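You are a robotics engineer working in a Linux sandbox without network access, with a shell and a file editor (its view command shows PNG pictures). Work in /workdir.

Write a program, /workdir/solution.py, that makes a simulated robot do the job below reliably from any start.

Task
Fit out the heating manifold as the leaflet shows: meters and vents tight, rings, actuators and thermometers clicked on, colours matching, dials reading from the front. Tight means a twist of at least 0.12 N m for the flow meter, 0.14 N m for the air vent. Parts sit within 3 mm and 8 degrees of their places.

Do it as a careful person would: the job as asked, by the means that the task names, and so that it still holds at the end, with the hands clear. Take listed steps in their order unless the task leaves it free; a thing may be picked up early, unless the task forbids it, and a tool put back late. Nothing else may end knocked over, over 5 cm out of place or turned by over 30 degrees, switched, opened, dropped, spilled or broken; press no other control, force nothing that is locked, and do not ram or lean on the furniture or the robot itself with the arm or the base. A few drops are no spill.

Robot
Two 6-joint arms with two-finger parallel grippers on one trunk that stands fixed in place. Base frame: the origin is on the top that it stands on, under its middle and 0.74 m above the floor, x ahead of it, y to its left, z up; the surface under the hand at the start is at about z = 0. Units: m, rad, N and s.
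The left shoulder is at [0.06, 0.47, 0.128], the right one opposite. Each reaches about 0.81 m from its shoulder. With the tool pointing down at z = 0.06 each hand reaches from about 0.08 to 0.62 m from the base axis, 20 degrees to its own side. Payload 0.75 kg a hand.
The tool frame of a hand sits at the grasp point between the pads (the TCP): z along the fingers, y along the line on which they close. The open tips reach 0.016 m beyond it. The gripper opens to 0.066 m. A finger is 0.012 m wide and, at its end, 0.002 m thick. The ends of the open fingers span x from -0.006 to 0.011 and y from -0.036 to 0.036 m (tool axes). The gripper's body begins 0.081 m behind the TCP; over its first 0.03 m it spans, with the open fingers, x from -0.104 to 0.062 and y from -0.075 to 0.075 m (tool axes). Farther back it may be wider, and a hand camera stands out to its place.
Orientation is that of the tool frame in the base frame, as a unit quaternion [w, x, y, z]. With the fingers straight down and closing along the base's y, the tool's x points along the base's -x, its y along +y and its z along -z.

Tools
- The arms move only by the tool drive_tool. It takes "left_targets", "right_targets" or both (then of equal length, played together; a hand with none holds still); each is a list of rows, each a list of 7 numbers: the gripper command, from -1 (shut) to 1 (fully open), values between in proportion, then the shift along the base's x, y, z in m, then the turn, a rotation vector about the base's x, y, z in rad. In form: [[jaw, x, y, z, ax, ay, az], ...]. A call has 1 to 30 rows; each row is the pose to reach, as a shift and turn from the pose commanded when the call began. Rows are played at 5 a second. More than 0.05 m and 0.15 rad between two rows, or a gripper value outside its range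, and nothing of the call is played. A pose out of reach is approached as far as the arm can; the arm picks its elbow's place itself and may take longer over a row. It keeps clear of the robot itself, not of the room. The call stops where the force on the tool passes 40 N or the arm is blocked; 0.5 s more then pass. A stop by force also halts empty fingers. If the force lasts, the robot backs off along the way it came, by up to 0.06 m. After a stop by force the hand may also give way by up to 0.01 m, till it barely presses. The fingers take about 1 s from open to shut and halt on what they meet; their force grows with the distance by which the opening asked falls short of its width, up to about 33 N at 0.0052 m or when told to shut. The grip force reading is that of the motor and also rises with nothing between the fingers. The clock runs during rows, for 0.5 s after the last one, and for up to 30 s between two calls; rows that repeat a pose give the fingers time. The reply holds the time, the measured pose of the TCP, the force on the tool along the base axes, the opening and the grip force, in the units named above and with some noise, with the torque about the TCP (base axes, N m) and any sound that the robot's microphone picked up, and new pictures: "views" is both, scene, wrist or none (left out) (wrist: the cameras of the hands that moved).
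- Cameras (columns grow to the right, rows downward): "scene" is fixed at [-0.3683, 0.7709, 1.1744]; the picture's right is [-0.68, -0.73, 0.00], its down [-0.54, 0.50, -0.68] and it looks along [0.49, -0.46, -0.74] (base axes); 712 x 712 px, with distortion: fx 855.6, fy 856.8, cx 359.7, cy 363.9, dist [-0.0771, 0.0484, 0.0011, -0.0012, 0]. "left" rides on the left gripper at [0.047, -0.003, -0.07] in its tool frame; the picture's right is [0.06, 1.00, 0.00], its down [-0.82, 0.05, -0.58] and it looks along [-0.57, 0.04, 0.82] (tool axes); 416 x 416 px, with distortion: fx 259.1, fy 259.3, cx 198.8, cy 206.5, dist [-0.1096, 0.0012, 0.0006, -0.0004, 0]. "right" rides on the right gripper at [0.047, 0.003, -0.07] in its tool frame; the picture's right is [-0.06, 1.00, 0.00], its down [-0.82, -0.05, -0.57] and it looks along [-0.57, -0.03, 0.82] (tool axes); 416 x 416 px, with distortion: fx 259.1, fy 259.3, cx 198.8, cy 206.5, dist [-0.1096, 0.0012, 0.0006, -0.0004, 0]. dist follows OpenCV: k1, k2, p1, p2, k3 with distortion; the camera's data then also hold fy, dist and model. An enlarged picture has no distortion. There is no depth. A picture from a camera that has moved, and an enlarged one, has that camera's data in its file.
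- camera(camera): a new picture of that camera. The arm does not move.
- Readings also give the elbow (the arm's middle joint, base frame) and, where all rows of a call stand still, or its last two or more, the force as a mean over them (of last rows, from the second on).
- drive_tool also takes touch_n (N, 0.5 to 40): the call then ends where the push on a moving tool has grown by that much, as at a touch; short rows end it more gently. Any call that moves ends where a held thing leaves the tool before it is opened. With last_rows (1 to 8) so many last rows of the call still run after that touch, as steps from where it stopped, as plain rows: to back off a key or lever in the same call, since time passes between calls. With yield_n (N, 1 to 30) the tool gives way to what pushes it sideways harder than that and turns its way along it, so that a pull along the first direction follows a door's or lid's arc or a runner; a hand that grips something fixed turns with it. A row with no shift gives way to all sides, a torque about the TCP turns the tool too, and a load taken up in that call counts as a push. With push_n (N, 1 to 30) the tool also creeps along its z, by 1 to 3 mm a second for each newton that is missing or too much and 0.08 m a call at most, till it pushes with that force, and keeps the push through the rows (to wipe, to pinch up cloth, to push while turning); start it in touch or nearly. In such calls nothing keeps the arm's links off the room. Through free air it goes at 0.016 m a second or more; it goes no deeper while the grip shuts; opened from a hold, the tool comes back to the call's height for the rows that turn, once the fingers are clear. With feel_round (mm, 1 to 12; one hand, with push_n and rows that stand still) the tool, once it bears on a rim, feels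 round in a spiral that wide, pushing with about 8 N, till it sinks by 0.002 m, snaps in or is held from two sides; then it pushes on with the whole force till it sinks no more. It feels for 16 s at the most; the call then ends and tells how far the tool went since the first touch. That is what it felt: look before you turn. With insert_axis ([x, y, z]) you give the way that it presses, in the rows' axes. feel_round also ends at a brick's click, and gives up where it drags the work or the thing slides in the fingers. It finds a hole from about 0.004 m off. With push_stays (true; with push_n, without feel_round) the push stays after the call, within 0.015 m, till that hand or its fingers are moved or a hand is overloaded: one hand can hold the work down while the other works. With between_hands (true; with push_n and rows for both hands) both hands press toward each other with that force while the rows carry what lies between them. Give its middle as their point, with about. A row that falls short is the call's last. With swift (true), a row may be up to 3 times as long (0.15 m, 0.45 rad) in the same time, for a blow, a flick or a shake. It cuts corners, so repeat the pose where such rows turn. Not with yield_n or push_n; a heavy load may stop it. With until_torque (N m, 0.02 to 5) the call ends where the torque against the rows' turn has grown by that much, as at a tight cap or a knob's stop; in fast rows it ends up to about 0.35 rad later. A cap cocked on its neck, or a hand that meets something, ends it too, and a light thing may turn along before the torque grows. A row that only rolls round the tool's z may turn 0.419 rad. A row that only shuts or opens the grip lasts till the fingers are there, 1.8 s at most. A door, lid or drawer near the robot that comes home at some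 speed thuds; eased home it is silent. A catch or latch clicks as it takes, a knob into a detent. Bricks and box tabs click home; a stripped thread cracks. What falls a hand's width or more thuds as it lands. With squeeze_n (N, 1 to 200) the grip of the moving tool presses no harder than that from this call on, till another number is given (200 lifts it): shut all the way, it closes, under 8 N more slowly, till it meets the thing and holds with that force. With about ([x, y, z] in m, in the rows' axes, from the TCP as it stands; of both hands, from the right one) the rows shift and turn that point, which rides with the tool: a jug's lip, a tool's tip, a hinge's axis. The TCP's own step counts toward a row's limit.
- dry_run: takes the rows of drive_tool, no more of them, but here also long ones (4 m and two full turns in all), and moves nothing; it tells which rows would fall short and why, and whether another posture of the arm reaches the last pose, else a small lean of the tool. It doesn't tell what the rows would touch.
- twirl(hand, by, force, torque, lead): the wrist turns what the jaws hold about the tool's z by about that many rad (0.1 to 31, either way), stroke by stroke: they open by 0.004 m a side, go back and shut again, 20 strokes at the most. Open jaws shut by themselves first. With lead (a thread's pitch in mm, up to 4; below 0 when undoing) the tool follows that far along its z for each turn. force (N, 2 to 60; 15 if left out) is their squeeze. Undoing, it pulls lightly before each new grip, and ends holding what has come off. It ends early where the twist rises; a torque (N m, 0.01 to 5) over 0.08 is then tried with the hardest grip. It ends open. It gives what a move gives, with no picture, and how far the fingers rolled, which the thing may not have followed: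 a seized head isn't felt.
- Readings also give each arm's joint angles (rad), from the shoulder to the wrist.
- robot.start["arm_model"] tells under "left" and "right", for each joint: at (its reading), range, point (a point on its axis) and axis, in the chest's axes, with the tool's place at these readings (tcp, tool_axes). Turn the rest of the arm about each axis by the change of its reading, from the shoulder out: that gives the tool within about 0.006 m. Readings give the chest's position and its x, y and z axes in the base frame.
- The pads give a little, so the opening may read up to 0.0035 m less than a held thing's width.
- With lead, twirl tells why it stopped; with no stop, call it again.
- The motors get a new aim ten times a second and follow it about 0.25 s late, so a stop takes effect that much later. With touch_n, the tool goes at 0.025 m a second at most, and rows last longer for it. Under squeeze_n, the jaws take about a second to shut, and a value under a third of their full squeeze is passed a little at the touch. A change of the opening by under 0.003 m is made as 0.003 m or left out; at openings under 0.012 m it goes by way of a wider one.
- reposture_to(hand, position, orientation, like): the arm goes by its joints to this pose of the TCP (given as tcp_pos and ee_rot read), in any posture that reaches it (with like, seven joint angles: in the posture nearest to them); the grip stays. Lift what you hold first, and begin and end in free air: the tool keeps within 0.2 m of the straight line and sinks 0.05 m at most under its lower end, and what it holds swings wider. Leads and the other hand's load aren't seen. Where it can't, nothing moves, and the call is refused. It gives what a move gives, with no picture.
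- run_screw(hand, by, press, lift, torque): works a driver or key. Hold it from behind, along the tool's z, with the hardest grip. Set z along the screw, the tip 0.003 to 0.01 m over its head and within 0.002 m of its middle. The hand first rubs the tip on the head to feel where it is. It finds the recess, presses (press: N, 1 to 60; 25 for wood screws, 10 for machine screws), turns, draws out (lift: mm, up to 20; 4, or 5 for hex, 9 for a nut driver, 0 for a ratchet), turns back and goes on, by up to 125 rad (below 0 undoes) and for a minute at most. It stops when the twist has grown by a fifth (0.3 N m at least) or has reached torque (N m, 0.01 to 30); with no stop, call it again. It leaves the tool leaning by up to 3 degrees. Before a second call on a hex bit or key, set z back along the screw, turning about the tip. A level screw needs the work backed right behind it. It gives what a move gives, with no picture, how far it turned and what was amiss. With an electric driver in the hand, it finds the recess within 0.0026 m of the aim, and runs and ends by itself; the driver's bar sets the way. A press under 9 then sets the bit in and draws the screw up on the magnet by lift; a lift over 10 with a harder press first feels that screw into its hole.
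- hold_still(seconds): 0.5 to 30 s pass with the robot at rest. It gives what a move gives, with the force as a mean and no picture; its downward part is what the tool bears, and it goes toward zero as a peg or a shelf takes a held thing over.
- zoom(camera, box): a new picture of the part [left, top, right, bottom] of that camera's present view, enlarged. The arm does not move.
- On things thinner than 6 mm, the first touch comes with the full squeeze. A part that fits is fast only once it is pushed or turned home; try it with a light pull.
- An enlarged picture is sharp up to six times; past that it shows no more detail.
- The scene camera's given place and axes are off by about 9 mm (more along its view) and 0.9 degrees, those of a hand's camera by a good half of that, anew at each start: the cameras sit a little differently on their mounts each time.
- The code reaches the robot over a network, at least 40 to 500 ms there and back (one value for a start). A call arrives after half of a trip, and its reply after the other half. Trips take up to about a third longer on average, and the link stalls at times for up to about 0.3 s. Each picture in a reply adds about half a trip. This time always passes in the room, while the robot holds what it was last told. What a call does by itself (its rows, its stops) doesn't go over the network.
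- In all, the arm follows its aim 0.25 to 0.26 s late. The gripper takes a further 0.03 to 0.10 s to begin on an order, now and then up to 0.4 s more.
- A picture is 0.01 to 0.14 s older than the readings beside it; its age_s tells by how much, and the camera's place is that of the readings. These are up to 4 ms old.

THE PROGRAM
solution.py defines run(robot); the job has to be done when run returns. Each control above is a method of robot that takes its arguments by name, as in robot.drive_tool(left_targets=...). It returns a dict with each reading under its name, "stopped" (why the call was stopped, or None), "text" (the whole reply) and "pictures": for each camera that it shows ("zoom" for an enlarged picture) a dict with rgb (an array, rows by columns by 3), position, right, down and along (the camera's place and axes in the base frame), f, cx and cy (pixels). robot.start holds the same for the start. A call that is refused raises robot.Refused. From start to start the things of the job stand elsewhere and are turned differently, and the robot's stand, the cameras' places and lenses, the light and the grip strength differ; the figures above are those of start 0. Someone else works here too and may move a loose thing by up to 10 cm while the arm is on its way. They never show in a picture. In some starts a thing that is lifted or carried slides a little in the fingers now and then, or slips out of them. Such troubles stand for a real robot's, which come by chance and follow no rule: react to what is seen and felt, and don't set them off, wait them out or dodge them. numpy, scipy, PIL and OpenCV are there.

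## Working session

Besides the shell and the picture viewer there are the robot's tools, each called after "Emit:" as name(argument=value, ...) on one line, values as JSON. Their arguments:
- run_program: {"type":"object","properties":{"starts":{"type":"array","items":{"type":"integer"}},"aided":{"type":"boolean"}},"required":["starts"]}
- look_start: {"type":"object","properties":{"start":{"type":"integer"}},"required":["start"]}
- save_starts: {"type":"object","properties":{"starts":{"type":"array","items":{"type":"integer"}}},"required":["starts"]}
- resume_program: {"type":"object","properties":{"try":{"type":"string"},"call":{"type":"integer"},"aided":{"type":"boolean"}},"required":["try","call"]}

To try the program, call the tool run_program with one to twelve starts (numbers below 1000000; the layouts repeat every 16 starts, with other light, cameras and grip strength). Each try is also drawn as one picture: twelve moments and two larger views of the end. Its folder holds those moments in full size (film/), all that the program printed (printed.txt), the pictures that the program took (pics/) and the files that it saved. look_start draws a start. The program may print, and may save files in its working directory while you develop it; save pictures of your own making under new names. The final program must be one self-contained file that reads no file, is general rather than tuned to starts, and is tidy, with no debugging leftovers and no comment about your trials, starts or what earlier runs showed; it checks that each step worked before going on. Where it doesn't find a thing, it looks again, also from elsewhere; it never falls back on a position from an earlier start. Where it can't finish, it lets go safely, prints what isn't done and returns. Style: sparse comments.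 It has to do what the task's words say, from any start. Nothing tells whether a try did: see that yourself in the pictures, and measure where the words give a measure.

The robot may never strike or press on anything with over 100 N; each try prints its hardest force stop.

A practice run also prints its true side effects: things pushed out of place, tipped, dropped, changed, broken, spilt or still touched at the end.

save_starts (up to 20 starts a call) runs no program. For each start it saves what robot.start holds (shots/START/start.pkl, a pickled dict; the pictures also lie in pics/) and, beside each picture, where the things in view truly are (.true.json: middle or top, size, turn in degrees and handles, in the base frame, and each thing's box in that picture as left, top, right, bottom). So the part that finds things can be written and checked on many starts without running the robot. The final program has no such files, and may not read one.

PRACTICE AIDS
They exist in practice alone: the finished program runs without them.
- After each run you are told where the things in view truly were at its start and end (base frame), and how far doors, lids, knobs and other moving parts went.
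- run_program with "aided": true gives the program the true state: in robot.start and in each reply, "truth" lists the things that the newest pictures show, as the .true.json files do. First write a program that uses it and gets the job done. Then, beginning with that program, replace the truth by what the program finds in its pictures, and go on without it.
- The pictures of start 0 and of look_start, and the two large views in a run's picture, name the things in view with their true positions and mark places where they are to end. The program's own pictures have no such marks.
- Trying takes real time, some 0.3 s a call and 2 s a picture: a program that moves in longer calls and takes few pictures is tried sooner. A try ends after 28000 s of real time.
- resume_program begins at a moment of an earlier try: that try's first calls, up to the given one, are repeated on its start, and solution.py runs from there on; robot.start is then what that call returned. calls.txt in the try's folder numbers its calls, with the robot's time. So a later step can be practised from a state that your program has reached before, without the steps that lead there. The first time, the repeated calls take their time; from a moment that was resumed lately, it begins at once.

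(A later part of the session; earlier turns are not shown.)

View /workdir/v/a.png

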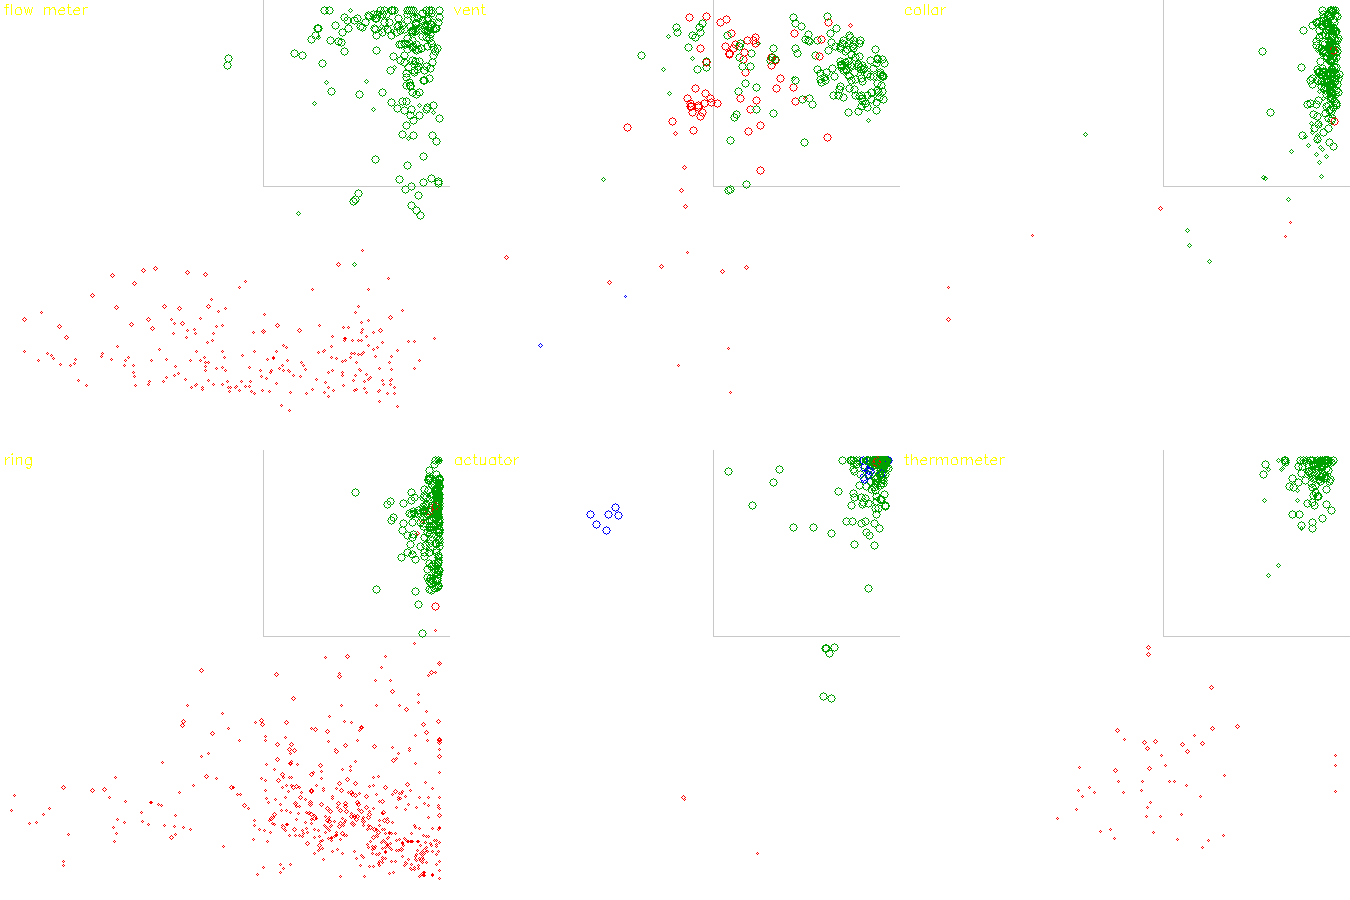

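```bash
cd /workdir; cat src/g_job.py
```

```text
# ---------------------------------------------------------------- the job

# Yaw of the hand against its arm, tilt, and distance of the pictures by which an arm is calibrated.
STUDIES = [(0, 0, 0.34), (0.7, -0.1, 0.3), (1.3, -0.35, 0.28), (0, 0.3, 0.36), (-0.7, -0.2, 0.28),
           (-1.3, -0.35, 0.28), (0, -0.3, 0.26)]
TIGHT = 0.23
ASKEW = 0.07
# Sideways offsets of the tries at a hole.
TRIES = np.array([(0, 0), (0, 0), (1, 0), (-1, 0), (0, 1), (0, -1)]) * 1.2 * MM


class Job:
    def __init__(self, robot):
        self.robot = robot
        self.arms = [Arm(robot, name) for name in ("left", "right")]
        self.active = None
        self.world = World()

    def run(self):
        try:
            self.prepare()
        except (Mishap, self.robot.Refused) as trouble:
            print("Nothing is fitted:", trouble)
            return
        for site in self.world.sites:
            if site.under is None or site.under.done:
                self.fit(site)
            if all(other.done for other in self.world.sites if other.kind is site.kind):
                self.world.things = [thing for thing in self.world.things if thing.kind is not site.kind or thing.site]
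        self.finish()

    def finish(self):
        self.attempt(self.park, self.active) or self.attempt(self.park, self.active)
        for site in self.world.sites:
            if not site.done:
                print("Not done:", site.name)

    def attempt(self, step, *arguments):
        try:
            step(*arguments)
            return True
        except (Mishap, self.robot.Refused) as trouble:
            print("Trying again after:", trouble)
        try:
            self.recover(self.active)
        except (Mishap, self.robot.Refused) as trouble:
            print("Could not draw back:", trouble)
        return False

    def recover(self, arm):
        arm.bear(arm.pose)
        if arm.held and not self.grips(arm, arm.held.kind):
            arm.held.pose = arm.pose * arm.hold
            self.world.lose(arm.held)
            arm.held = None
        if not arm.held and arm.jaw < -0.99 and arm.width > 0.004:
            arm.grip(arm.width + PLAY)
        arm.follow([arm.pose.moved(EZ * np.clip(0.17 - arm.pose.p[2], 0.005, 0.05))], 0.01)
        arm.anchor()

    # ---- getting about and looking

    def travel(self, arm, goal, opening=None):
        if self.active not in (None, arm):
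            self.park(self.active)
        self.active = arm
        arm.follow(route(self.world, arm, goal, max(arm.width, opening or 0)), jaw=opening)

    def rest_pose(self, arm, azimuth=0.85):
        azimuth *= np.sign(arm.shoulder[1])
        return hand_pose(arm.shoulder * (1, 1, 0) + rot(EZ * azimuth) @ (0.27, 0, 0.25), azimuth)

    def park(self, arm):
        self.travel(arm, self.rest_pose(arm))

    def look(self, arm, site=None):
        view = arm.look()
        if arm.held:
            arm.held.pose = arm.pose * arm.hold
        arm.sight(view, self.world.bodies() + arm.fingers(), [0], focus=site and site.pose.p + EZ * 0.015)
        if arm.held:
            self.check_hold(arm, view)
        self.world.survey(view, arm.fingers())
        return view

    def prepare(self):
        world = self.world
        for arm in self.arms:
            arm.anchor()
            azimuth = heading(arm.pose.p - arm.shoulder) * np.sign(arm.shoulder[1])
            arm.follow([self.rest_pose(arm, azimuth), self.rest_pose(arm)], jaw=OPEN)
        for azimuth in (1.5, 0.2, None):
            if world.find_furniture(View(self.robot.camera(camera="scene")["pictures"]["scene"])):
                break
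            if azimuth is None:
                raise Mishap("the manifold or its leaflet was not found")
            for arm in self.arms:
                arm.follow([self.rest_pose(arm, azimuth)])
        views = [(view, arm) for arm in self.arms[::-1] for view in self.study(arm)]
        world.robot = [(TRUNK, Pose(np.mean([arm.shoulder - arm.chain.shoulder for arm in self.arms], 0) * (1, 1, 0)))]
        world.robot += [(ARM_BASE, Pose(arm.shoulder * (1, 1, 0))) for arm in self.arms]
        world.lay_out(world.read_labels([view for view, _ in views]))
        for view, arm in views:
            hand = arm.fingers(arm.true_pose(view.q))
            world.easel = world.refit(view, hand, 1, 0.007)
            world.survey(view, hand)
        self.search(KINDS)

    def study(self, arm):
        """Calibrates an arm by pictures of its fingers and of the manifold."""
        world, room = self.world, Room(self.world)
        for aside in (0.06, 0.0, 0.12):
            target = world.manifold([-0.02, aside * np.sign(arm.shoulder[1]), 0.04])
            views = []
            arm.forget()
            for turn, tilt, distance in STUDIES:
                pose = hand_pose(target, heading(target - arm.shoulder) + turn, tilt)
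                pose.p -= pose.R @ arm.mount([0, -0.25 * distance, distance])
                pose.p[2] = max(pose.p[2], 0.18)
                margin = 0.03 if views else 0.07
                while norm((pose.p - arm.shoulder)[:2]) > 0.28 and not (
                        arm.reaches(pose, 0.02) and room.shares(pose(hand_skin(OPEN)), margin).min() > 0.99):
                    pose.p -= 0.01 * unit((pose.p - arm.shoulder) * (1, 1, 0))
                self.travel(arm, pose, OPEN)
                view = arm.look()
                if len(views) < 2:
                    arm.sight(view, arm.fingers(Pose()), [0, 1], on_hand=True)
                if arm.sight(view, world.furniture() + arm.fingers(), [0]):
                    views.append(view)
            if len(views) >= 5:
                for view in views:
                    view.pose = arm.camera_model(view.q)[0]
                return views
        raise Mishap(f"the {arm.name} hand's camera does not make out the manifold")

    def search(self, kinds):
        """Looks from one place after another until no thing of these kinds is missing."""
        world = self.world
        grid = np.stack(np.meshgrid(np.arange(-0.02, 0.66, 0.025), np.arange(-0.85, 0.9, 0.025), 0), -1).reshape(-1, 3)
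        points = np.array([p + EZ * (level + 0.012) for p in grid for level in world.levels(p)])
        weights = np.exp(-np.sum(((points - world.manifold.p) / (0.3, 0.55, 1)) ** 2, 1))
        for kind in kinds:
            if kind in world.last_seen and world.missing(kind):
                weights += 20 * np.exp(-np.sum((points - world.last_seen[kind])[:, :2] ** 2, 1) / 0.11 ** 2)
        for _ in range(36):
            if not any(world.missing(kind) for kind in kinds):
                return
            arm, tool, left = lookout(world, self.arms, self.active, points, weights)
            weights *= left
            if self.attempt(self.travel, arm, tool, OPEN):
                self.look(arm)

    # ---- one part

    def fit(self, site):
        mishaps = 0
        for _ in range(30):
            step = self.deliver if self.active.held else self.fasten if site.thing else self.fetch
            mishaps += not self.attempt(step, site, mishaps)
            if site.done or mishaps > 7:
                break
        for _ in range(3):
            if self.active.held:
                self.attempt(self.deliver, site, mishaps, True)

    def grips(self, arm, kind):
        return arm.jaw < -0.99 and -0.005 < arm.width - kind.width < 0.003

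    def hover(self, tool, thing):
        top = thing.pose(thing.kind.corners)[:, 2].max()
        return tool.moved(EZ * max(top + 0.014 - tool(hand_skin(0))[:, 2].min(), 0.025))

    def choose(self, site, mishaps):
        things = sorted(self.world.loose(site.kind), key=lambda thing: (not thing.upright, norm(thing.middle - site.pose.p)))
        plans = [Plan(self.world, self.arms, thing, site, mishaps) for thing in things]
        for direct in (True, False):
            for plan in plans:
                _, arm, grasp = plan.best(plan.thing, plan.onto_site if direct else plan.onto_table)
                if arm:
                    return plan.thing, arm, grasp
        for thing in things:
            self.world.lose(thing)
        raise Mishap(f"no {site.kind.name} can be taken")

    def fetch(self, site, mishaps):
        world, kind = self.world, site.kind
        if world.missing(kind):
            self.search([kind])
        for thing in world.loose(kind):
            if thing.upright and norm((thing.pose.p - site.pose.p)[:2]) < 0.003 and thing.pose.p[2] < kind.entered + 0.002:
                site.thing, thing.site = thing, site
                return
        thing, arm, grasp = self.choose(site, mishaps)
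        before, thing.range = thing.pose, np.inf
        self.travel(arm, self.hover(grasp, thing), kind.width + 2 * PLAY)
        self.look(arm)
        if thing not in world.present:
            if thing in world.things:
                world.lose(thing)
            raise Mishap(f"the {kind.name} is not where it was seen")
        change = thing.pose.minus(before)
        if norm(change[:3]) > 0.01 or norm(change[3:]) > 0.3:
            return
        grasp = Pose(thing.pose.p, rot(swing(before.axis, thing.pose.axis)) @ before.R) * before.inv() * grasp
        if Room(world, thing).cost(arm, grasp, kind.width + PLAY) == np.inf:
            return
        arm.follow([self.hover(grasp, thing).moved(-0.008 * EZ), grasp.moved(0.006 * EZ)], 0.015, jaw=kind.width + PLAY)
        arm.settle(grasp.moved(0.005 * EZ), 0.002)
        arm.follow([grasp], 0.004)
        arm.settle(grasp, 0.0011)
        arm.grip(0)
        if not self.grips(arm, kind):
            raise Mishap(f"the fingers did not close on the {kind.name}")
        arm.held, arm.hold, thing.held = thing, arm.pose.inv() * thing.pose, True
        arm.hold.p -= EY * arm.hold(EZ * kind.grip)[1]
        arm.follow([arm.pose.moved(EZ * (kind.stem + 0.012))], 0.01)

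    def check_hold(self, arm, view):
        """Measures how the thing lies in the fingers; it may have slid."""
        thing, tool = arm.held, arm.pose
        thing.pose = tool * arm.hold
        bodies, pivot = [thing.body] + self.world.bodies([thing]) + arm.fingers(), tool(EZ * 0.01)
        snug = Fit(view, bodies, [0], pivot, freedom([0.0015, 0.0015, 0.0002], 0, thing.pose.R), 2.5).refine()
        slid = Fit(view, bodies, [0], pivot, freedom([0.004, 0.001, 0.004], [0.02, 0.12, 0], tool.R), 2.5)
        slid.search((7, 4), 800).refine()
        differs = (slid.motion() * thing.pose).minus(snug.motion() * thing.pose)
        fit = slid if slid.count > 1.3 * snug.count and (abs(differs[2]) > 0.002 or norm(differs[3:]) > 0.05) else snug
        if fit.count < 15 or fit.share < 0.4:
            return
        thing.pose = fit.motion() * thing.pose
        if thing.kind.dial:
            self.world.read_dial(view, thing, arm.fingers())
        arm.hold = tool.inv() * thing.pose

    def deliver(self, site, mishaps, set_aside=False):
        arm = self.active
        thing, kind, hold = arm.held, arm.held.kind, arm.hold
        plan = Plan(self.world, self.arms, thing, site, mishaps)
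        cost, tool = NOWHERE if set_aside else plan.onto_site(arm, hold)
        direct = cost < np.inf
        if not direct:
            cost, tool = plan.onto_table(arm, hold)
            if cost == np.inf:
                cost, tool = plan.anywhere(arm, hold)
            if cost == np.inf:
                raise Mishap(f"there is no room to set the {kind.name} down")
        goal = tool * hold
        above = Pose([*goal.p[:2], kind.rim if direct else goal.p[2]], goal.R).moved(EZ * 0.016)
        self.travel(arm, above * hold.inv())
        self.look(arm, site if direct else None)
        if not self.grips(arm, kind):
            raise Mishap(f"the {kind.name} has left the fingers")
        change = arm.hold.minus(hold)
        if norm(change[:3]) > 0.005 or norm(change[3:]) > 0.12:
            return
        if direct:
            self.insert(arm, site, goal)
        else:
            self.set_down(arm, goal)

    def align(self, arm, pose, tolerance):
        """Brings the origin of the held thing to a pose just short of where it will touch."""
        tool = pose * arm.hold.inv()
        arm.follow([tool], 0.008)
        arm.settle(tool, tolerance, arm.hold.p)

    def let_go(self, arm, pose):
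        thing = arm.held
        arm.bear(arm.pose)
        arm.grip(thing.kind.width + PLAY)
        thing.pose, thing.held, thing.range, arm.held = pose, False, np.inf, None
        return thing

    def set_down(self, arm, goal):
        self.align(arm, goal.moved(EZ * 0.003), 0.0015)
        arm.follow([goal.moved(EZ * -0.001) * arm.hold.inv()], 0.003, bearing=True)
        arm.bear(goal * arm.hold.inv(), 2)
        rests = arm.pose * arm.hold
        thing = self.let_go(arm, Pose([*rests.p[:2], goal.p[2]], goal.R))
        arm.follow([self.hover(arm.pose, thing)], 0.012)
        self.look(arm)

    def insert(self, arm, site, goal):
        kind = site.kind

        def tool_at(z):
            return Pose([*(goal.p[:2] + offset), z], goal.R) * arm.hold.inv()

        def height():
            return (arm.pose * arm.hold).p[2]

        arm.sounds, first = "", max(kind.entered, kind.rim - 0.009)
        for offset in TRIES:
            self.align(arm, tool_at(kind.rim + 0.003) * arm.hold, 0.0009)
            arm.follow([tool_at(first)], 0.003, bearing=True)
            arm.bear(tool_at(first), 3)
            if height() < (kind.rim + first) / 2:
                break
            arm.bear(arm.pose)
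            arm.follow([arm.pose.moved(EZ * 0.007)], 0.008)
        else:
            raise Mishap(f"the {kind.name} caught on the rim")
        if kind.entered < first:
            arm.follow([tool_at(kind.entered)], 0.006, bearing=True)
            arm.bear(tool_at(kind.entered), 4)
            if height() > kind.entered + 0.004:
                raise Mishap(f"the {kind.name} stuck on its way")
        if kind.press and (not kind.dial or arm.held.dial_read and abs(site.askew(arm.pose * arm.hold)) < ASKEW):
            self.press(arm, (12, 22, 30))
        site.thing = self.let_go(arm, Pose([*goal.p[:2], height()], goal.R))
        site.thing.site, site.clicked = site, "snap" in arm.sounds
        self.leave(arm, site)

    def press(self, arm, forces):
        pose = arm.pose.moved(EZ * -0.002)
        for force in forces:
            if "snap" not in arm.sounds:
                arm.bear(Pose([*pose.p[:2], min(pose.p[2], arm.pose.p[2] - 0.002)], pose.R), force)

    def inspect(self, arm, site):
        """Checks that the site's thing is there, and measures how high it stands."""
        view = self.look(arm, site)
        if not self.world.check_site(view, site, arm.fingers()):
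            self.world.lose(site.thing)
            self.world.survey(view, arm.fingers())
            raise Mishap(f"the {site.name} is not in its place")

    def fasten(self, site, mishaps):
        kind = site.kind
        if kind.threaded:
            self.screw(site)
        if kind.dial:
            self.turn_dial(site)
        if kind.press and not site.clicked:
            self.press_on_top(site, mishaps)
            if kind.dial:
                self.turn_dial(site)
        if site.thing.pose.p[2] > kind.seat + 0.0025 and not site.clicked:
            site.thing.site = site.thing = None
            raise Mishap(f"the {site.name} stands too high")
        site.done = True

    def press_on_top(self, site, mishaps):
        kind, thing = site.kind, site.thing
        room = Room(self.world, thing)
        options = []
        for arm, yaw, tilt in itertools.product(self.arms, YAWS, (0, 0.2, -0.2)):
            tool = hand_pose(thing.pose(EZ * kind.top), yaw, tilt)
            tool.p -= tool.R @ (3.6 * MM - 5 * MM * np.sign(tilt), 0, TIP)
            options.append((room.cost(arm, tool, kind.press) + 3 * abs(tilt) + (arm is not self.active), arm, tool))
        cost, arm, tool = cheapest(options)
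        if cost == np.inf:
            raise Mishap(f"the {site.name} cannot be reached")
        self.travel(arm, tool.moved(EZ * 0.018), kind.press)
        self.look(arm, site)
        arm.sounds = ""
        arm.follow([tool.moved(EZ * 0.003)], 0.008)
        arm.settle(tool.moved(EZ * 0.0025), 0.0008)
        arm.follow([tool.moved(EZ * -0.001)], 0.003, bearing=True)
        self.press(arm, (15, 28, 34, 39, 44))
        site.clicked = "snap" in arm.sounds
        arm.bear(arm.pose)
        arm.follow([tool.moved(EZ * 0.02)], 0.01)
        arm.grip(kind.width + PLAY)
        self.inspect(arm, site)
        if not site.clicked and (mishaps < 2 or thing.pose.p[2] > kind.seat + 0.001):
            raise Mishap(f"the {site.name} did not click")

    def turner(self, site):
        """The arm that turns a site's thing best, and the ends of its stroke."""
        angles, arm = max(((rolls(self.world, arm, site), arm) for arm in self.arms),
                          key=lambda option: len(option[0]) - 20 * norm(option[1].shoulder - site.pose.p))
        if len(angles) < 3:
            raise Mishap(f"the {site.name} cannot be turned")
        return arm, angles[0], angles[-1]

    def take_hold(self, arm, site, angle):
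        """Grips the thing on a site from above, after a look at it."""
        grasp = site_grasp(arm, site, angle)
        if norm((grasp.p - arm.pose.p)[:2]) > 0.004 or norm(grasp.minus(arm.pose)[3:]) > 0.3 or arm.jaw < -0.99:
            self.travel(arm, self.hover(grasp, site.thing), site.kind.width + TURNING_PLAY)
        self.inspect(arm, site)
        grasp = site_grasp(arm, site, angle)
        arm.follow([grasp], 0.012, jaw=site.kind.width + TURNING_PLAY)
        arm.settle(grasp, 0.0011)
        arm.grip(0)
        if not self.grips(arm, site.kind):
            raise Mishap(f"the fingers did not close on the {site.name}")

    def leave(self, arm, site):
        arm.follow([self.hover(arm.pose, site.thing)], 0.012)
        self.inspect(arm, site)

    def turn_dial(self, site):
        for _ in range(5):
            if site.thing.dial_read and abs(site.askew(site.thing.pose)) < ASKEW:
                return
            arm, first, last = self.turner(site)
            by = np.clip(site.askew(site.thing.pose), last - first, first - last)
            self.take_hold(arm, site, (first + last + by) / 2)
            arm.roll(by)
            arm.grip(site.kind.width + TURNING_PLAY)
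            site.thing.pose, site.thing.dial_read = site.thing.pose.moved(0, -EZ * by), False
            self.leave(arm, site)
        raise Mishap(f"the {site.name} does not read from the front")

    def screw(self, site):
        arm, first, last = self.turner(site)
        idle, twists = [0.12], [0.0]
        for _ in range(int(60 / (first - last))):
            self.take_hold(arm, site, first)
            arm.bear(arm.pose.moved(EZ * -0.001), 3)
            rolled, left = 0, (site.thing.pose.p[2] - site.kind.seat - 0.0008) / PITCH * 2 * np.pi
            while rolled < first - last - 0.2 and twists[-1] < TIGHT:
                by = 0.08 if max(twists[-2:]) > 0.07 else 0.2 if rolled > left else 0.41
                reading = arm.roll(by)
                twists.append(reading - np.median(idle))
                idle += [reading] * bool(twists[-1] < 0.07)
                rolled += by
            arm.bear(arm.pose)
            arm.grip(site.kind.width + TURNING_PLAY)
            if twists[-1] >= TIGHT:
                return self.leave(arm, site)
            arm.roll(-rolled)
        raise Mishap(f"the {site.name} does not get tight")


def run(robot):
    Job(robot).run()
```

```bash
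cd /workdir; cat src/f_plan.py; cat src/c_models.py
```

```text
# ---------------------------------------------------------------- planning

YAWS = np.arange(24) * np.pi / 12
TILTS = (0, 0.2, -0.2, 0.45, -0.45, 0.7, -0.7, 0.87)
PLAY, TURNING_PLAY = 12 * MM, 9 * MM
MARGINS = np.interp(hand_skin(0)[:, 2], [-0.081, TIP], [0.02, 0.005])
NOWHERE = (np.inf, None)


def cheapest(options):
    return min(options, key=lambda option: option[0], default=NOWHERE)


def slant(hold):
    """The angle between the fingers and the axis of what they hold; 0 for a grip from its top."""
    return float(np.arctan2(hold.axis[0], -hold.axis[2]))


class Room:
    """The obstacles of one moment, without the thing that is being handled."""

    def __init__(self, world, but=None):
        bodies = [(EASEL_BULK if solids is EASEL else solids, pose) for solids, pose in world.bodies([but])] + world.robot
        self.solids = [(solid, pose.inv()) for solids, pose in bodies for solid in solids]
        corners = [pose(solid.corners) for solids, pose in bodies for solid in solids]
        self.low, self.high = (np.array([limit(c, 0) for c in corners]) for limit in (np.min, np.max))

    def shares(self, points, margins):
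        """For the table and each obstacle near by, the smallest share of a margin that the points leave."""
        margins = np.broadcast_to(margins, len(points))
        shares = [np.min(points[:, 2] / margins)]
        low, high = points.min(0) - margins.max(), points.max(0) + margins.max()
        for k in np.flatnonzero(np.all((self.low < high) & (self.high > low), 1)):
            solid, inverse = self.solids[k]
            near = points[:, 2] - margins < self.high[k, 2]
            if near.any():
                shares.append(np.min(solid.distance(inverse(points[near])) / margins[near]))
        return np.minimum(shares, 1)

    def space(self, points):
        return np.min([solid.distance(inverse(points)) for solid, inverse in self.solids], 0)

    def cost(self, arm, tool, opening):
        """How awkward a pose of the hand is; infinite if it is out of reach or collides."""
        q, slack = arm.joints_for(tool, 0)
        if slack < 0.006 or not arm.allows(q):
            return np.inf
        shares = self.shares(tool(hand_skin(opening)), MARGINS)
        if shares.min() < 0.15:
            return np.inf
        return (3 * np.sum((1 - shares) ** 2) + 3 * (1 + tool.axis[2]) + 0.06 * q[5] ** 2 + 0.2 * q[3] ** 2
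                + 20 * max(0.025 - slack, 0) + 2 * max(0.6 - q[4], 0))


def grasps(thing):
    """Poses of the hand that take a thing across its diameter."""
    kind, pose = thing.kind, thing.pose
    for yaw, tilt in itertools.product(YAWS, TILTS):
        tool = hand_pose(pose(EZ * (kind.grip + 5 * MM)), yaw, tilt)
        across = tool.R[:, 1]
        if abs(across @ pose.axis) < 0.135:
            tool = tool.moved(0, swing(across, across - (across @ pose.axis) * pose.axis))
            angle = abs(slant(tool.inv() * pose))
            tool.p -= tool.R @ (2.5 * MM, 0, TIP - (5 + 3 * np.sin(angle)) * MM)
            if angle < 1.2:
                lowest = (pose.inv() * tool)([(-1.5 * MM, 0, TIP), (8.7 * MM, 0, TIP)])[:, 2].min()
                tool.p += pose.axis * max(kind.grip - lowest, 0)
            yield tool


class Plan:
    """Finds the next move that brings a thing nearer to a site: onto it, upright within reach, or onto its side."""

    def __init__(self, world, arms, thing, site, mishaps):
        self.whim = np.random.default_rng(mishaps).uniform(0, 0.4 * mishaps, 1000)
        self.arms, self.thing, self.kind, self.site = arms, thing, thing.kind, site
        self.room = Room(world, thing)
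        self.middle = world.manifold.p
        self.opening = self.kind.width + PLAY
        self.known = {}

    def remembered(self, method, arm, hold):
        yaw = round(heading(hold.inv().R[:, 1]) / 0.1) if self.kind.dial else 0
        key = method.__name__, arm.name, round(slant(hold) / 0.05), yaw
            self.known[key] = method(arm, hold)

    def turned(self, hold, tilt):
        """The orientations in which a held thing can be let go with its axis at this tilt."""
        carried = Pose(R=DOWN) * hold
        turn = swing(carried.axis, [np.copysign(np.sin(tilt), carried.axis[0]), 0, np.cos(tilt)])
        return [rot(EZ * yaw) @ rot(turn) @ carried.R for yaw in YAWS] if norm(turn) < 1.15 else []

    def onto_site(self, arm, hold):
        """Cost and pose of the hand where it lets go of the thing on its site."""
        kind, p = self.kind, self.site.pose.p
        if abs(slant(hold)) > (0.8 if kind.dial else 0.3):
            return NOWHERE
        options = []
        for R in [self.site.pose.R] * kind.dial + self.turned(hold, 0):
            tool = Pose([*p[:2], kind.entered if kind.threaded else kind.seat], R) * hold.inv()
            if arm.reaches(Pose([*p[:2], kind.rim + 3 * MM], R) * hold.inv(), 0.003):
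                blind = 1 + tool.R[:, 0] @ unit((self.middle - p) * (1, 1, 0))
                askew = abs(self.site.askew(tool * hold))
                cost = self.room.cost(arm, tool, self.opening) + 0.25 * blind + 6 * (askew > 0.01) + askew
                options.append((cost, tool))
        return cheapest(options)

    def spots(self, arms):
        """Free places on the table that suit these arms, the best first."""
        grid = np.stack(np.meshgrid(np.arange(0.1, 0.5, 0.02), np.arange(-0.66, 0.66, 0.02), 0), -1).reshape(-1, 3)
        space = np.minimum(self.room.space(grid + 0.002 * EZ), self.room.space(grid + 0.05 * EZ)) - self.kind.radius
        cost = np.linalg.norm(grid - self.thing.pose.p * (1, 1, 0), axis=1) - 30 * np.minimum(space, 0.06)
        for arm in arms:
            reach = np.linalg.norm((grid - arm.shoulder)[:, :2], axis=1)
            cost += 12 * np.maximum(np.abs(reach - 0.36) - 0.08, 0) + 100 * (reach > 0.58)
        cost[space < 0.008] = np.inf
        spots = []
        while len(spots) < 4 and cost.min() < 50:
            spots.append(grid[cost.argmin()])
            cost[np.linalg.norm(grid - spots[-1], axis=1) < 0.035] = np.inf
        return spots

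    def onward(self, spot):
        """The cost of going on to the site from an upright stand."""
        if tuple(spot) not in self.known:
            self.known[tuple(spot)] = self.best(Thing(self.kind, Pose(spot)), self.onto_site)[0]
        return self.known[tuple(spot)]

    def onto_table(self, arm, hold):
        finisher = min(self.arms, key=lambda arm: norm(arm.shoulder - self.site.pose.p))
        stands = self.turned(hold, 0) if self.kind.tilts[0] == 0 else []
        for base, arms in ((10, {arm, finisher}), (20, {arm})):
            for spot in self.spots(arms):
                cost, tool = cheapest((self.room.cost(arm, Pose(spot, R) * hold.inv(), self.opening),
                                       Pose(spot, R) * hold.inv()) for R in stands)
                if cost < np.inf and (base > 10 or self.onward(spot) < np.inf):
                    return base + cost, tool
        options = []
        for spot, R in itertools.product(self.spots({arm}), self.turned(hold, self.kind.side)):
            tool = Pose(spot + EZ * self.kind.resting(R), R) * hold.inv()
            averted = abs(wrap(heading(R[:, 2]) - heading(arm.shoulder - spot)))
            options.append((30 + 3 * averted + self.room.cost(arm, tool, self.opening), tool))
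        return cheapest(options)

    def anywhere(self, arm, hold):
        """A pose in which the thing, however it hangs from the upright hand, is just above a free spot."""
        options = []
        for spot, yaw in itertools.product(self.spots({arm}), YAWS):
            tool = hand_pose(spot, yaw)
            tool.p[2] = max(self.kind.resting((tool * hold).R) - (tool.R @ hold.p)[2], TIP + 0.003)
            options.append((self.room.cost(arm, tool, self.opening), tool))
        return cheapest(options)

    def best(self, thing, destination):
        """Cost, arm and grasp with which a thing gets to a destination most easily."""
        options = []
        for arm in self.arms:
            if norm((thing.middle - arm.shoulder)[:2]) < 0.72:
                options += [(self.room.cost(arm, tool, self.opening) + whim, arm, tool)
                            for tool, whim in zip(grasps(thing), self.whim)]
        best = np.inf, None, None
        for cost, arm, tool in sorted(options, key=lambda option: option[0]):
            if cost + (10 if destination == self.onto_table else 0) >= best[0]:
                break
            cost += self.remembered(destination, arm, tool.inv() * thing.pose)[0]
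            best = min(best, (cost, arm, tool), key=lambda option: option[0])
        return best


def site_grasp(arm, site, angle):
    """The grasp from above of the thing on a site, with the hand turned by an angle against its arm."""
    p = np.r_[site.pose.p[:2], max(site.thing.pose.p[2], site.kind.seat) + site.kind.grip + 2 * MM + TIP]
    return hand_pose(p, heading(p - arm.shoulder) + angle)


def rolls(world, arm, site):
    """The widest range of the last joint through which an arm can turn the thing on a site."""
    room, angles = Room(world, site.thing), np.linspace(2.7, -2.7, 19)
    seated = EZ * min(site.kind.seat - site.thing.pose.p[2], 0) * site.kind.threaded
    free = [room.cost(arm, site_grasp(arm, site, angle).moved(seated), site.kind.width + TURNING_PLAY) < np.inf
            for angle in angles]
    runs, count = ndimage.label(free)
    return max((angles[runs == k + 1] for k in range(count)), key=len, default=[])


def route(world, arm, goal, opening, margin=0.022):
    """Corners of a way to the goal that is no higher and no nearer to the shoulder than it has to be."""
    room, start = Room(world, arm.held), arm.pose
    outline = hand_skin(opening)
    if arm.held:
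        outline = np.r_[outline, arm.hold(arm.held.kind.corners)]

    def raised(pose, height, reach=1.0):
        out = (pose.p - arm.shoulder) * (1, 1, 0)
        return pose.moved(EZ * max(height - pose(outline)[:, 2].min(), 0) - unit(out) * max(norm(out) - reach, 0))

    best = 0.1, None
    heights = [0.0] * (norm((goal.p - start.p)[:2]) < 0.03) + [0.08, 0.11, 0.15, 0.19, 0.23]
    for height, reach in itertools.product(heights, (1.0, 0.4, 0.3)):
        corners = [raised(start, height), raised(start, height, reach), raised(goal, height, reach), raised(goal, height)]
        way = arm.way(corners[1:], arm.joints_for(arm.within_reach(corners[0]))[0], 0.025)
        share = 1.0
        for q in way[np.argsort(-np.abs(np.arange(len(way)) - len(way) / 2))]:
            share = min(share, room.shares(arm.true_pose(q)(outline), margin).min())
            if share <= best[0]:
                break
        if share > best[0]:
            best = share + 0.05, corners + [goal]
        if best[0] >= 1:
            break
    if best[1] is None:
        raise Mishap("no free way")
    return best[1]


def lookout(world, arms, active, points, weights):
    """The arm and pose that show most of the weighted points, and the share of each weight that is left then."""
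    options = []
    for arm, reach, azimuth, turn in itertools.product(arms, (0.2, 0.3, 0.4, 0.5), np.arange(-5, 6) * 0.33,
                                                       (0, 0.9, -0.9, 1.8, -1.8)):
        tool = hand_pose(arm.shoulder * (1, 1, 0) + rot(EZ * azimuth) @ (reach, 0, 0.175), azimuth + turn, -0.2)
        local = (tool * arm.true_mount).inv()(points)
        distance = np.linalg.norm(local, axis=1)
        seen = np.all(np.abs(local[:, :2]) < 0.7 * local[:, 2:], 1) * np.clip((SIGHT - 0.02 - distance) / 0.08, 0, 1)
        effort = 1 + 0.15 * (arm is not active) + 0.3 * norm(tool.p - arm.pose.p) + 0.02 * abs(turn)
        options.append((seen * np.where(local[:, 1] < 0, 1, 0.5) @ weights / effort, effort, arm, tool, seen))
    room, best, tried = Room(world), (0, None, None, None), 0
    for _, effort, arm, tool, seen in sorted(options, key=lambda option: -option[0]):
        if arm.reaches(tool) and room.shares(tool(hand_skin(OPEN)), 0.03).min() > 0.99:
            eye = tool(arm.true_mount.p)
            distance = np.linalg.norm(points - eye, axis=1)
            fingers = [(FINGERS[side], tool * Pose(side * EY * OPEN / 2)) for side in (-1, 1)]
            clear = cast(world.bodies() + world.robot + fingers, eye, (points - eye) / distance[:, None])[0] > distance
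            left = 1 - seen * np.where(clear, 0.93, 0.4)
            best = max(best, (seen * clear @ weights / effort, arm, tool, left), key=lambda option: option[0])
            tried += 1
            if tried == 14:
                break
    return best[1:]


# ---------------------------------------------------------------- the things (sizes in mm)

ROW = 42.5
STATIONS = (82.5, 27.5, -27.5, -82.5)
WELL_Y, VENT_Y = 140, -138
PITCH = 2 * MM
ROOMS = ("yellow", "green", "orange", "purple")


def manifold_solids(rooms=ROOMS):
    """Origin on the table between the bars; x towards the supply bar, y towards the ball valves."""
    solids = [box("plate", -97.5, 77.5, -179.8, 210.2, 0, 4)]
    for y, colour in zip(STATIONS, rooms):
        solids += [
            box(colour, -94.3, -76.6, y - 22.9, y + 22.9, 4, 4.2),
            Lathe("brass", [(12.1, 58), (12.1, 69.3), (11.3, 70.1), (0, 70.1)], (ROW, y)),
            prism("brass", polygon(16.3, 6, (-ROW, y)), 58, 61),
            Lathe("brass", [(12.9, 61), (12.9, 72.3), (11.4, 73.8), (5, 73.8), (5, 78), (1.5, 79),
                            (1.5, 84), (0, 84)], (-ROW, y))]
        solids += [prism("brass", polygon(10.2, 6, (x, y)), 8.5, 25) for x in (-ROW, ROW)]
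    for x, colour in ((-ROW, "blue"), (ROW, "red")):
        section = [(x + a * u, 41.5 + b * v) for a in (-1, 1) for b in (-1, 1)
                   for u, v in ((17.5, 14.5), (15.5, 16.5))]
        solids += [
            prism("steel", section, -159, 164, False, (0, 2, 1)),
            Lathe("brass", [(11.4, 58), (11.4, 69.2), (10.6, 70), (0, 70)], (x, VENT_Y)),
            Lathe("brass", [(8.6, 58), (8.6, 81.8), (8, 82.4), (0, 82.4)], (x, WELL_Y)),
            box(colour, x - 19.3, x + 19.3, 181.6, 192.9, 65.5, 70.9),
            prism("brass", polygon(14.2, 6, (x, 42.3)), -167.7, -159, order=(0, 2, 1)),
            prism("brass", polygon(14.6, 8, (x, 42.3)), 164, 204.8, order=(0, 2, 1))]
        solids += [box("black", x - 19.3, x + 19.3, y - 7, y + 7, 4, 25) for y in (-111.2, 113)]
    return solids


TRAY = [box("tray", -55, 55, -105, 105, 0, 28)]
TRAY_TOP = 28 * MM
SLOTS = [np.array([x, 53 * (k - 1.5), 0]) * MM for x in (-30, 30) for k in range(4)]
EASEL = [prism("plate", [(0, 2), (3, 1), (151, 257), (148, 258)], -213, 213, order=(0, 2, 1)),
         box("plate", 0, 192, -213, 213, 0, 2)]
EASEL_BULK = [prism("black", [(-3, 0), (148, 260), (195, 0)], -215, 215, False, (0, 2, 1))]
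TRUNK = [prism("black", polygon(56, 12), 0, 90, False), prism("black", polygon(30, 8), 90, 900, False)]
ARM_BASE = [prism("black", polygon(108, 8, phase=np.pi / 8), 0, 14, False),
            prism("black", polygon(68, 12), 14, 175, False)]


class Kind:
    """A sort of part, upright on its origin.

    grip is the height of the fingertips and width their distance. Its mark is the stuff by which it is
    spotted and that stuff's height. stem is how deep it stands in the tray, and tilts are the ways in which
    it can rest on the table. rim, entered and seat are the heights of its origin on the manifold where it
    meets its place, where it stops sliding in, and where it ends. A push fit is pressed with the fingers
    at the distance press.
    """

    def __init__(self, name, solids, count, mark, tilts, height, grip, width, rim, entered, seat, stem=0, press=0):
        self.name, self.solids, self.count, self.tilts = name, solids, count, np.radians(tilts)
        self.stuff, self.mark = STUFF.index(mark[0]), mark[1] * MM
        self.height, self.grip, self.width = height * MM, grip * MM, width * MM
        self.rim, self.entered, self.seat = rim * MM, entered * MM, seat * MM
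        self.stem, self.press = stem * MM, press * MM
        self.threaded, self.dial = bool(stem and not press), bool(stem and press)
        self.corners = np.concatenate([solid.corners for solid in solids])
        self.radius = np.hypot(self.height, self.width) / 2
        self.side = self.tilts[self.tilts > 0][0]
        self.top = self.corners[np.hypot(*self.corners[:, :2].T) > self.press / 2, 2].max()

    def resting(self, R, level=0.0):
        """The height of its origin when it rests on a level, turned that way."""
        return level - (self.corners @ R[2]).min()


def hoop(outer, inner, bore, radius, low, high):
    return [Lathe(outer, [(bore, low), (radius, low), (radius, high), (bore, high)]),
            Lathe(inner, [(bore, high), (bore, low)])]


METER = Kind("flow meter", [
    Lathe("bronze", [(0, 0), (7.5, 0), (7.5, 10)]),
    Lathe("black", [(7.5, 10), (12.3, 10), (12.3, 23.8), (7.05, 23.8)]),
    Lathe("glass", [(7.05, 23.8), (7.05, 62), (5, 64), (0, 64)])],
    4, ("black", 19), (0, 94), height=64, grip=14, width=25, rim=70, entered=66, seat=60, stem=10)
VENT = Kind("air vent", [
    Lathe("bronze", [(0, 0), (7, 0), (7, 10), (11.3, 10), (11.3, 15.4), (13.6, 15.9), (13.9, 49.5), (13.3, 50.5),
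                     (4.1, 50.5)]),
    Lathe("black", [(4.1, 50.5), (4.1, 58), (0, 58)])],
    2, ("bronze", 36), (0, 90), height=58, grip=30, width=28, rim=70, entered=64, seat=60, stem=10)
COLLAR = Kind("lock collar", hoop("red", "wine", 7.8, 12.2, 0.7, 11.5),
              4, ("red", 8), (0, 90), height=12, grip=3, width=25, rim=124, entered=84, seat=84)
RING = Kind("adapter ring", hoop("grey", "black", 13.7, 17.6, 0.7, 11),
            4, ("grey", 9), (0, 90), height=12, grip=3, width=35, rim=74, entered=64, seat=62, press=29)
ACTUATORS = {colour: Kind(colour + " actuator", [
    Lathe("white", [(18.5, 0), (21, 0), (21, 42)]), Lathe("grey", [(18.5, 0), (18.5, 8), (0, 8)]),
    Lathe(colour, [(21, 42), (21, 46.6), (17.5, 50), (8, 50)]), Lathe("white", [(8, 50), (8, 51.6), (0, 51.6)])],
    1, (colour, 47), (0, 90, 180), height=52, grip=28, width=42, rim=74, entered=68, seat=66, press=24)
    for colour in ROOMS}
THERMOMETERS = {colour: Kind(colour + " thermometer", [
    Lathe("steel", [(0, 0), (3, 0), (3, 21)]), Lathe("dial", [(17.3, 33.8), (0, 33.8)]),
    Lathe(colour, [(3, 21), (19.4, 21), (19.4, 32.8), (18.4, 33.8), (17.3, 33.8)])],
    1, (colour, 28), (52, 90, 180), height=34, grip=24, width=39, rim=82.4, entered=74, seat=61.4, stem=21, press=32)
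    for colour in ("red", "blue")}
KINDS = [METER, VENT, COLLAR, RING, *ACTUATORS.values(), *THERMOMETERS.values()]


def dial_print():
    """The print on a dial at ten pixels to the mm, with the top of its scale up."""
    def at(radius, degrees):
        return np.round(180 + 10 * radius * (rot(EZ * np.radians(degrees)) @ -EY)[:2]).astype(int)

    face, font = np.zeros((360, 360), np.uint8), cv2.FONT_HERSHEY_SIMPLEX
    for degrees in range(-120, 121, 15):
        cv2.line(face, at(14.3 if degrees % 60 else 13.2, degrees), at(16.3, degrees), 255, 4)
    for text, degrees, size in [(str(40 + d // 3), d, 1.4) for d in range(-120, 121, 60)] + [("'C", 180, 2.2)]:
        width, height = cv2.getTextSize(text, font, size, 1)[0]
        cv2.putText(face, text, at(9.5, degrees) + (-width // 2, height // 2), font, size, 255, int(3 * size))
    cv2.line(face, at(0, 0), at(15, -60), 255, 7)
    return cv2.GaussianBlur(face.astype(np.float32), (0, 0), 4)


DIAL_PRINT = dial_print()


def finger_solids(side):
    """One finger in the tool's axes, measured from its tip's inner face."""
    tip = [(8.7, 0, 16.9), (-1.5, 0, 16.8), (-27.4, 7.15, -55), (18.5, 6.4, -36), (18.9, 24.5, -36),
           (-20.6, 24.5, -36)]
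    knuckle = [(x, y, z) for y in (5, 34) for x, z in ((19, -35), (27, -42), (31, -54), (31, -75), (-30, -75),
                                                        (-29, -55))]
    return [Hull("black", np.array(tip) * (1, side, 1)), Hull("black", np.array(knuckle) * (1, side, 1), False)]


TIP = 16.5 * MM
FINGERS = {side: finger_solids(side) for side in (-1, 1)}
FINGER_SKIN = np.concatenate([skin(solid, spacing * MM) for solid, spacing in zip(
    FINGERS[1] + [box("black", -6, 11, 0, 3, 8, 16.5)], (9, 12, 6))])
PALM_SKIN = np.concatenate([skin(box("black", -104, 62, -75, 75, -86, -81), 13 * MM),
                            skin(box("black", -104, 62, -75, 75, -150, -110), 45 * MM),
                            skin(box("black", 30, 62, -20, 20, -81, -62), 14 * MM)])


def hand_skin(opening):
    finger = FINGER_SKIN + EY * opening / 2
    return np.r_[finger, finger * (1, -1, 1), PALM_SKIN]
```

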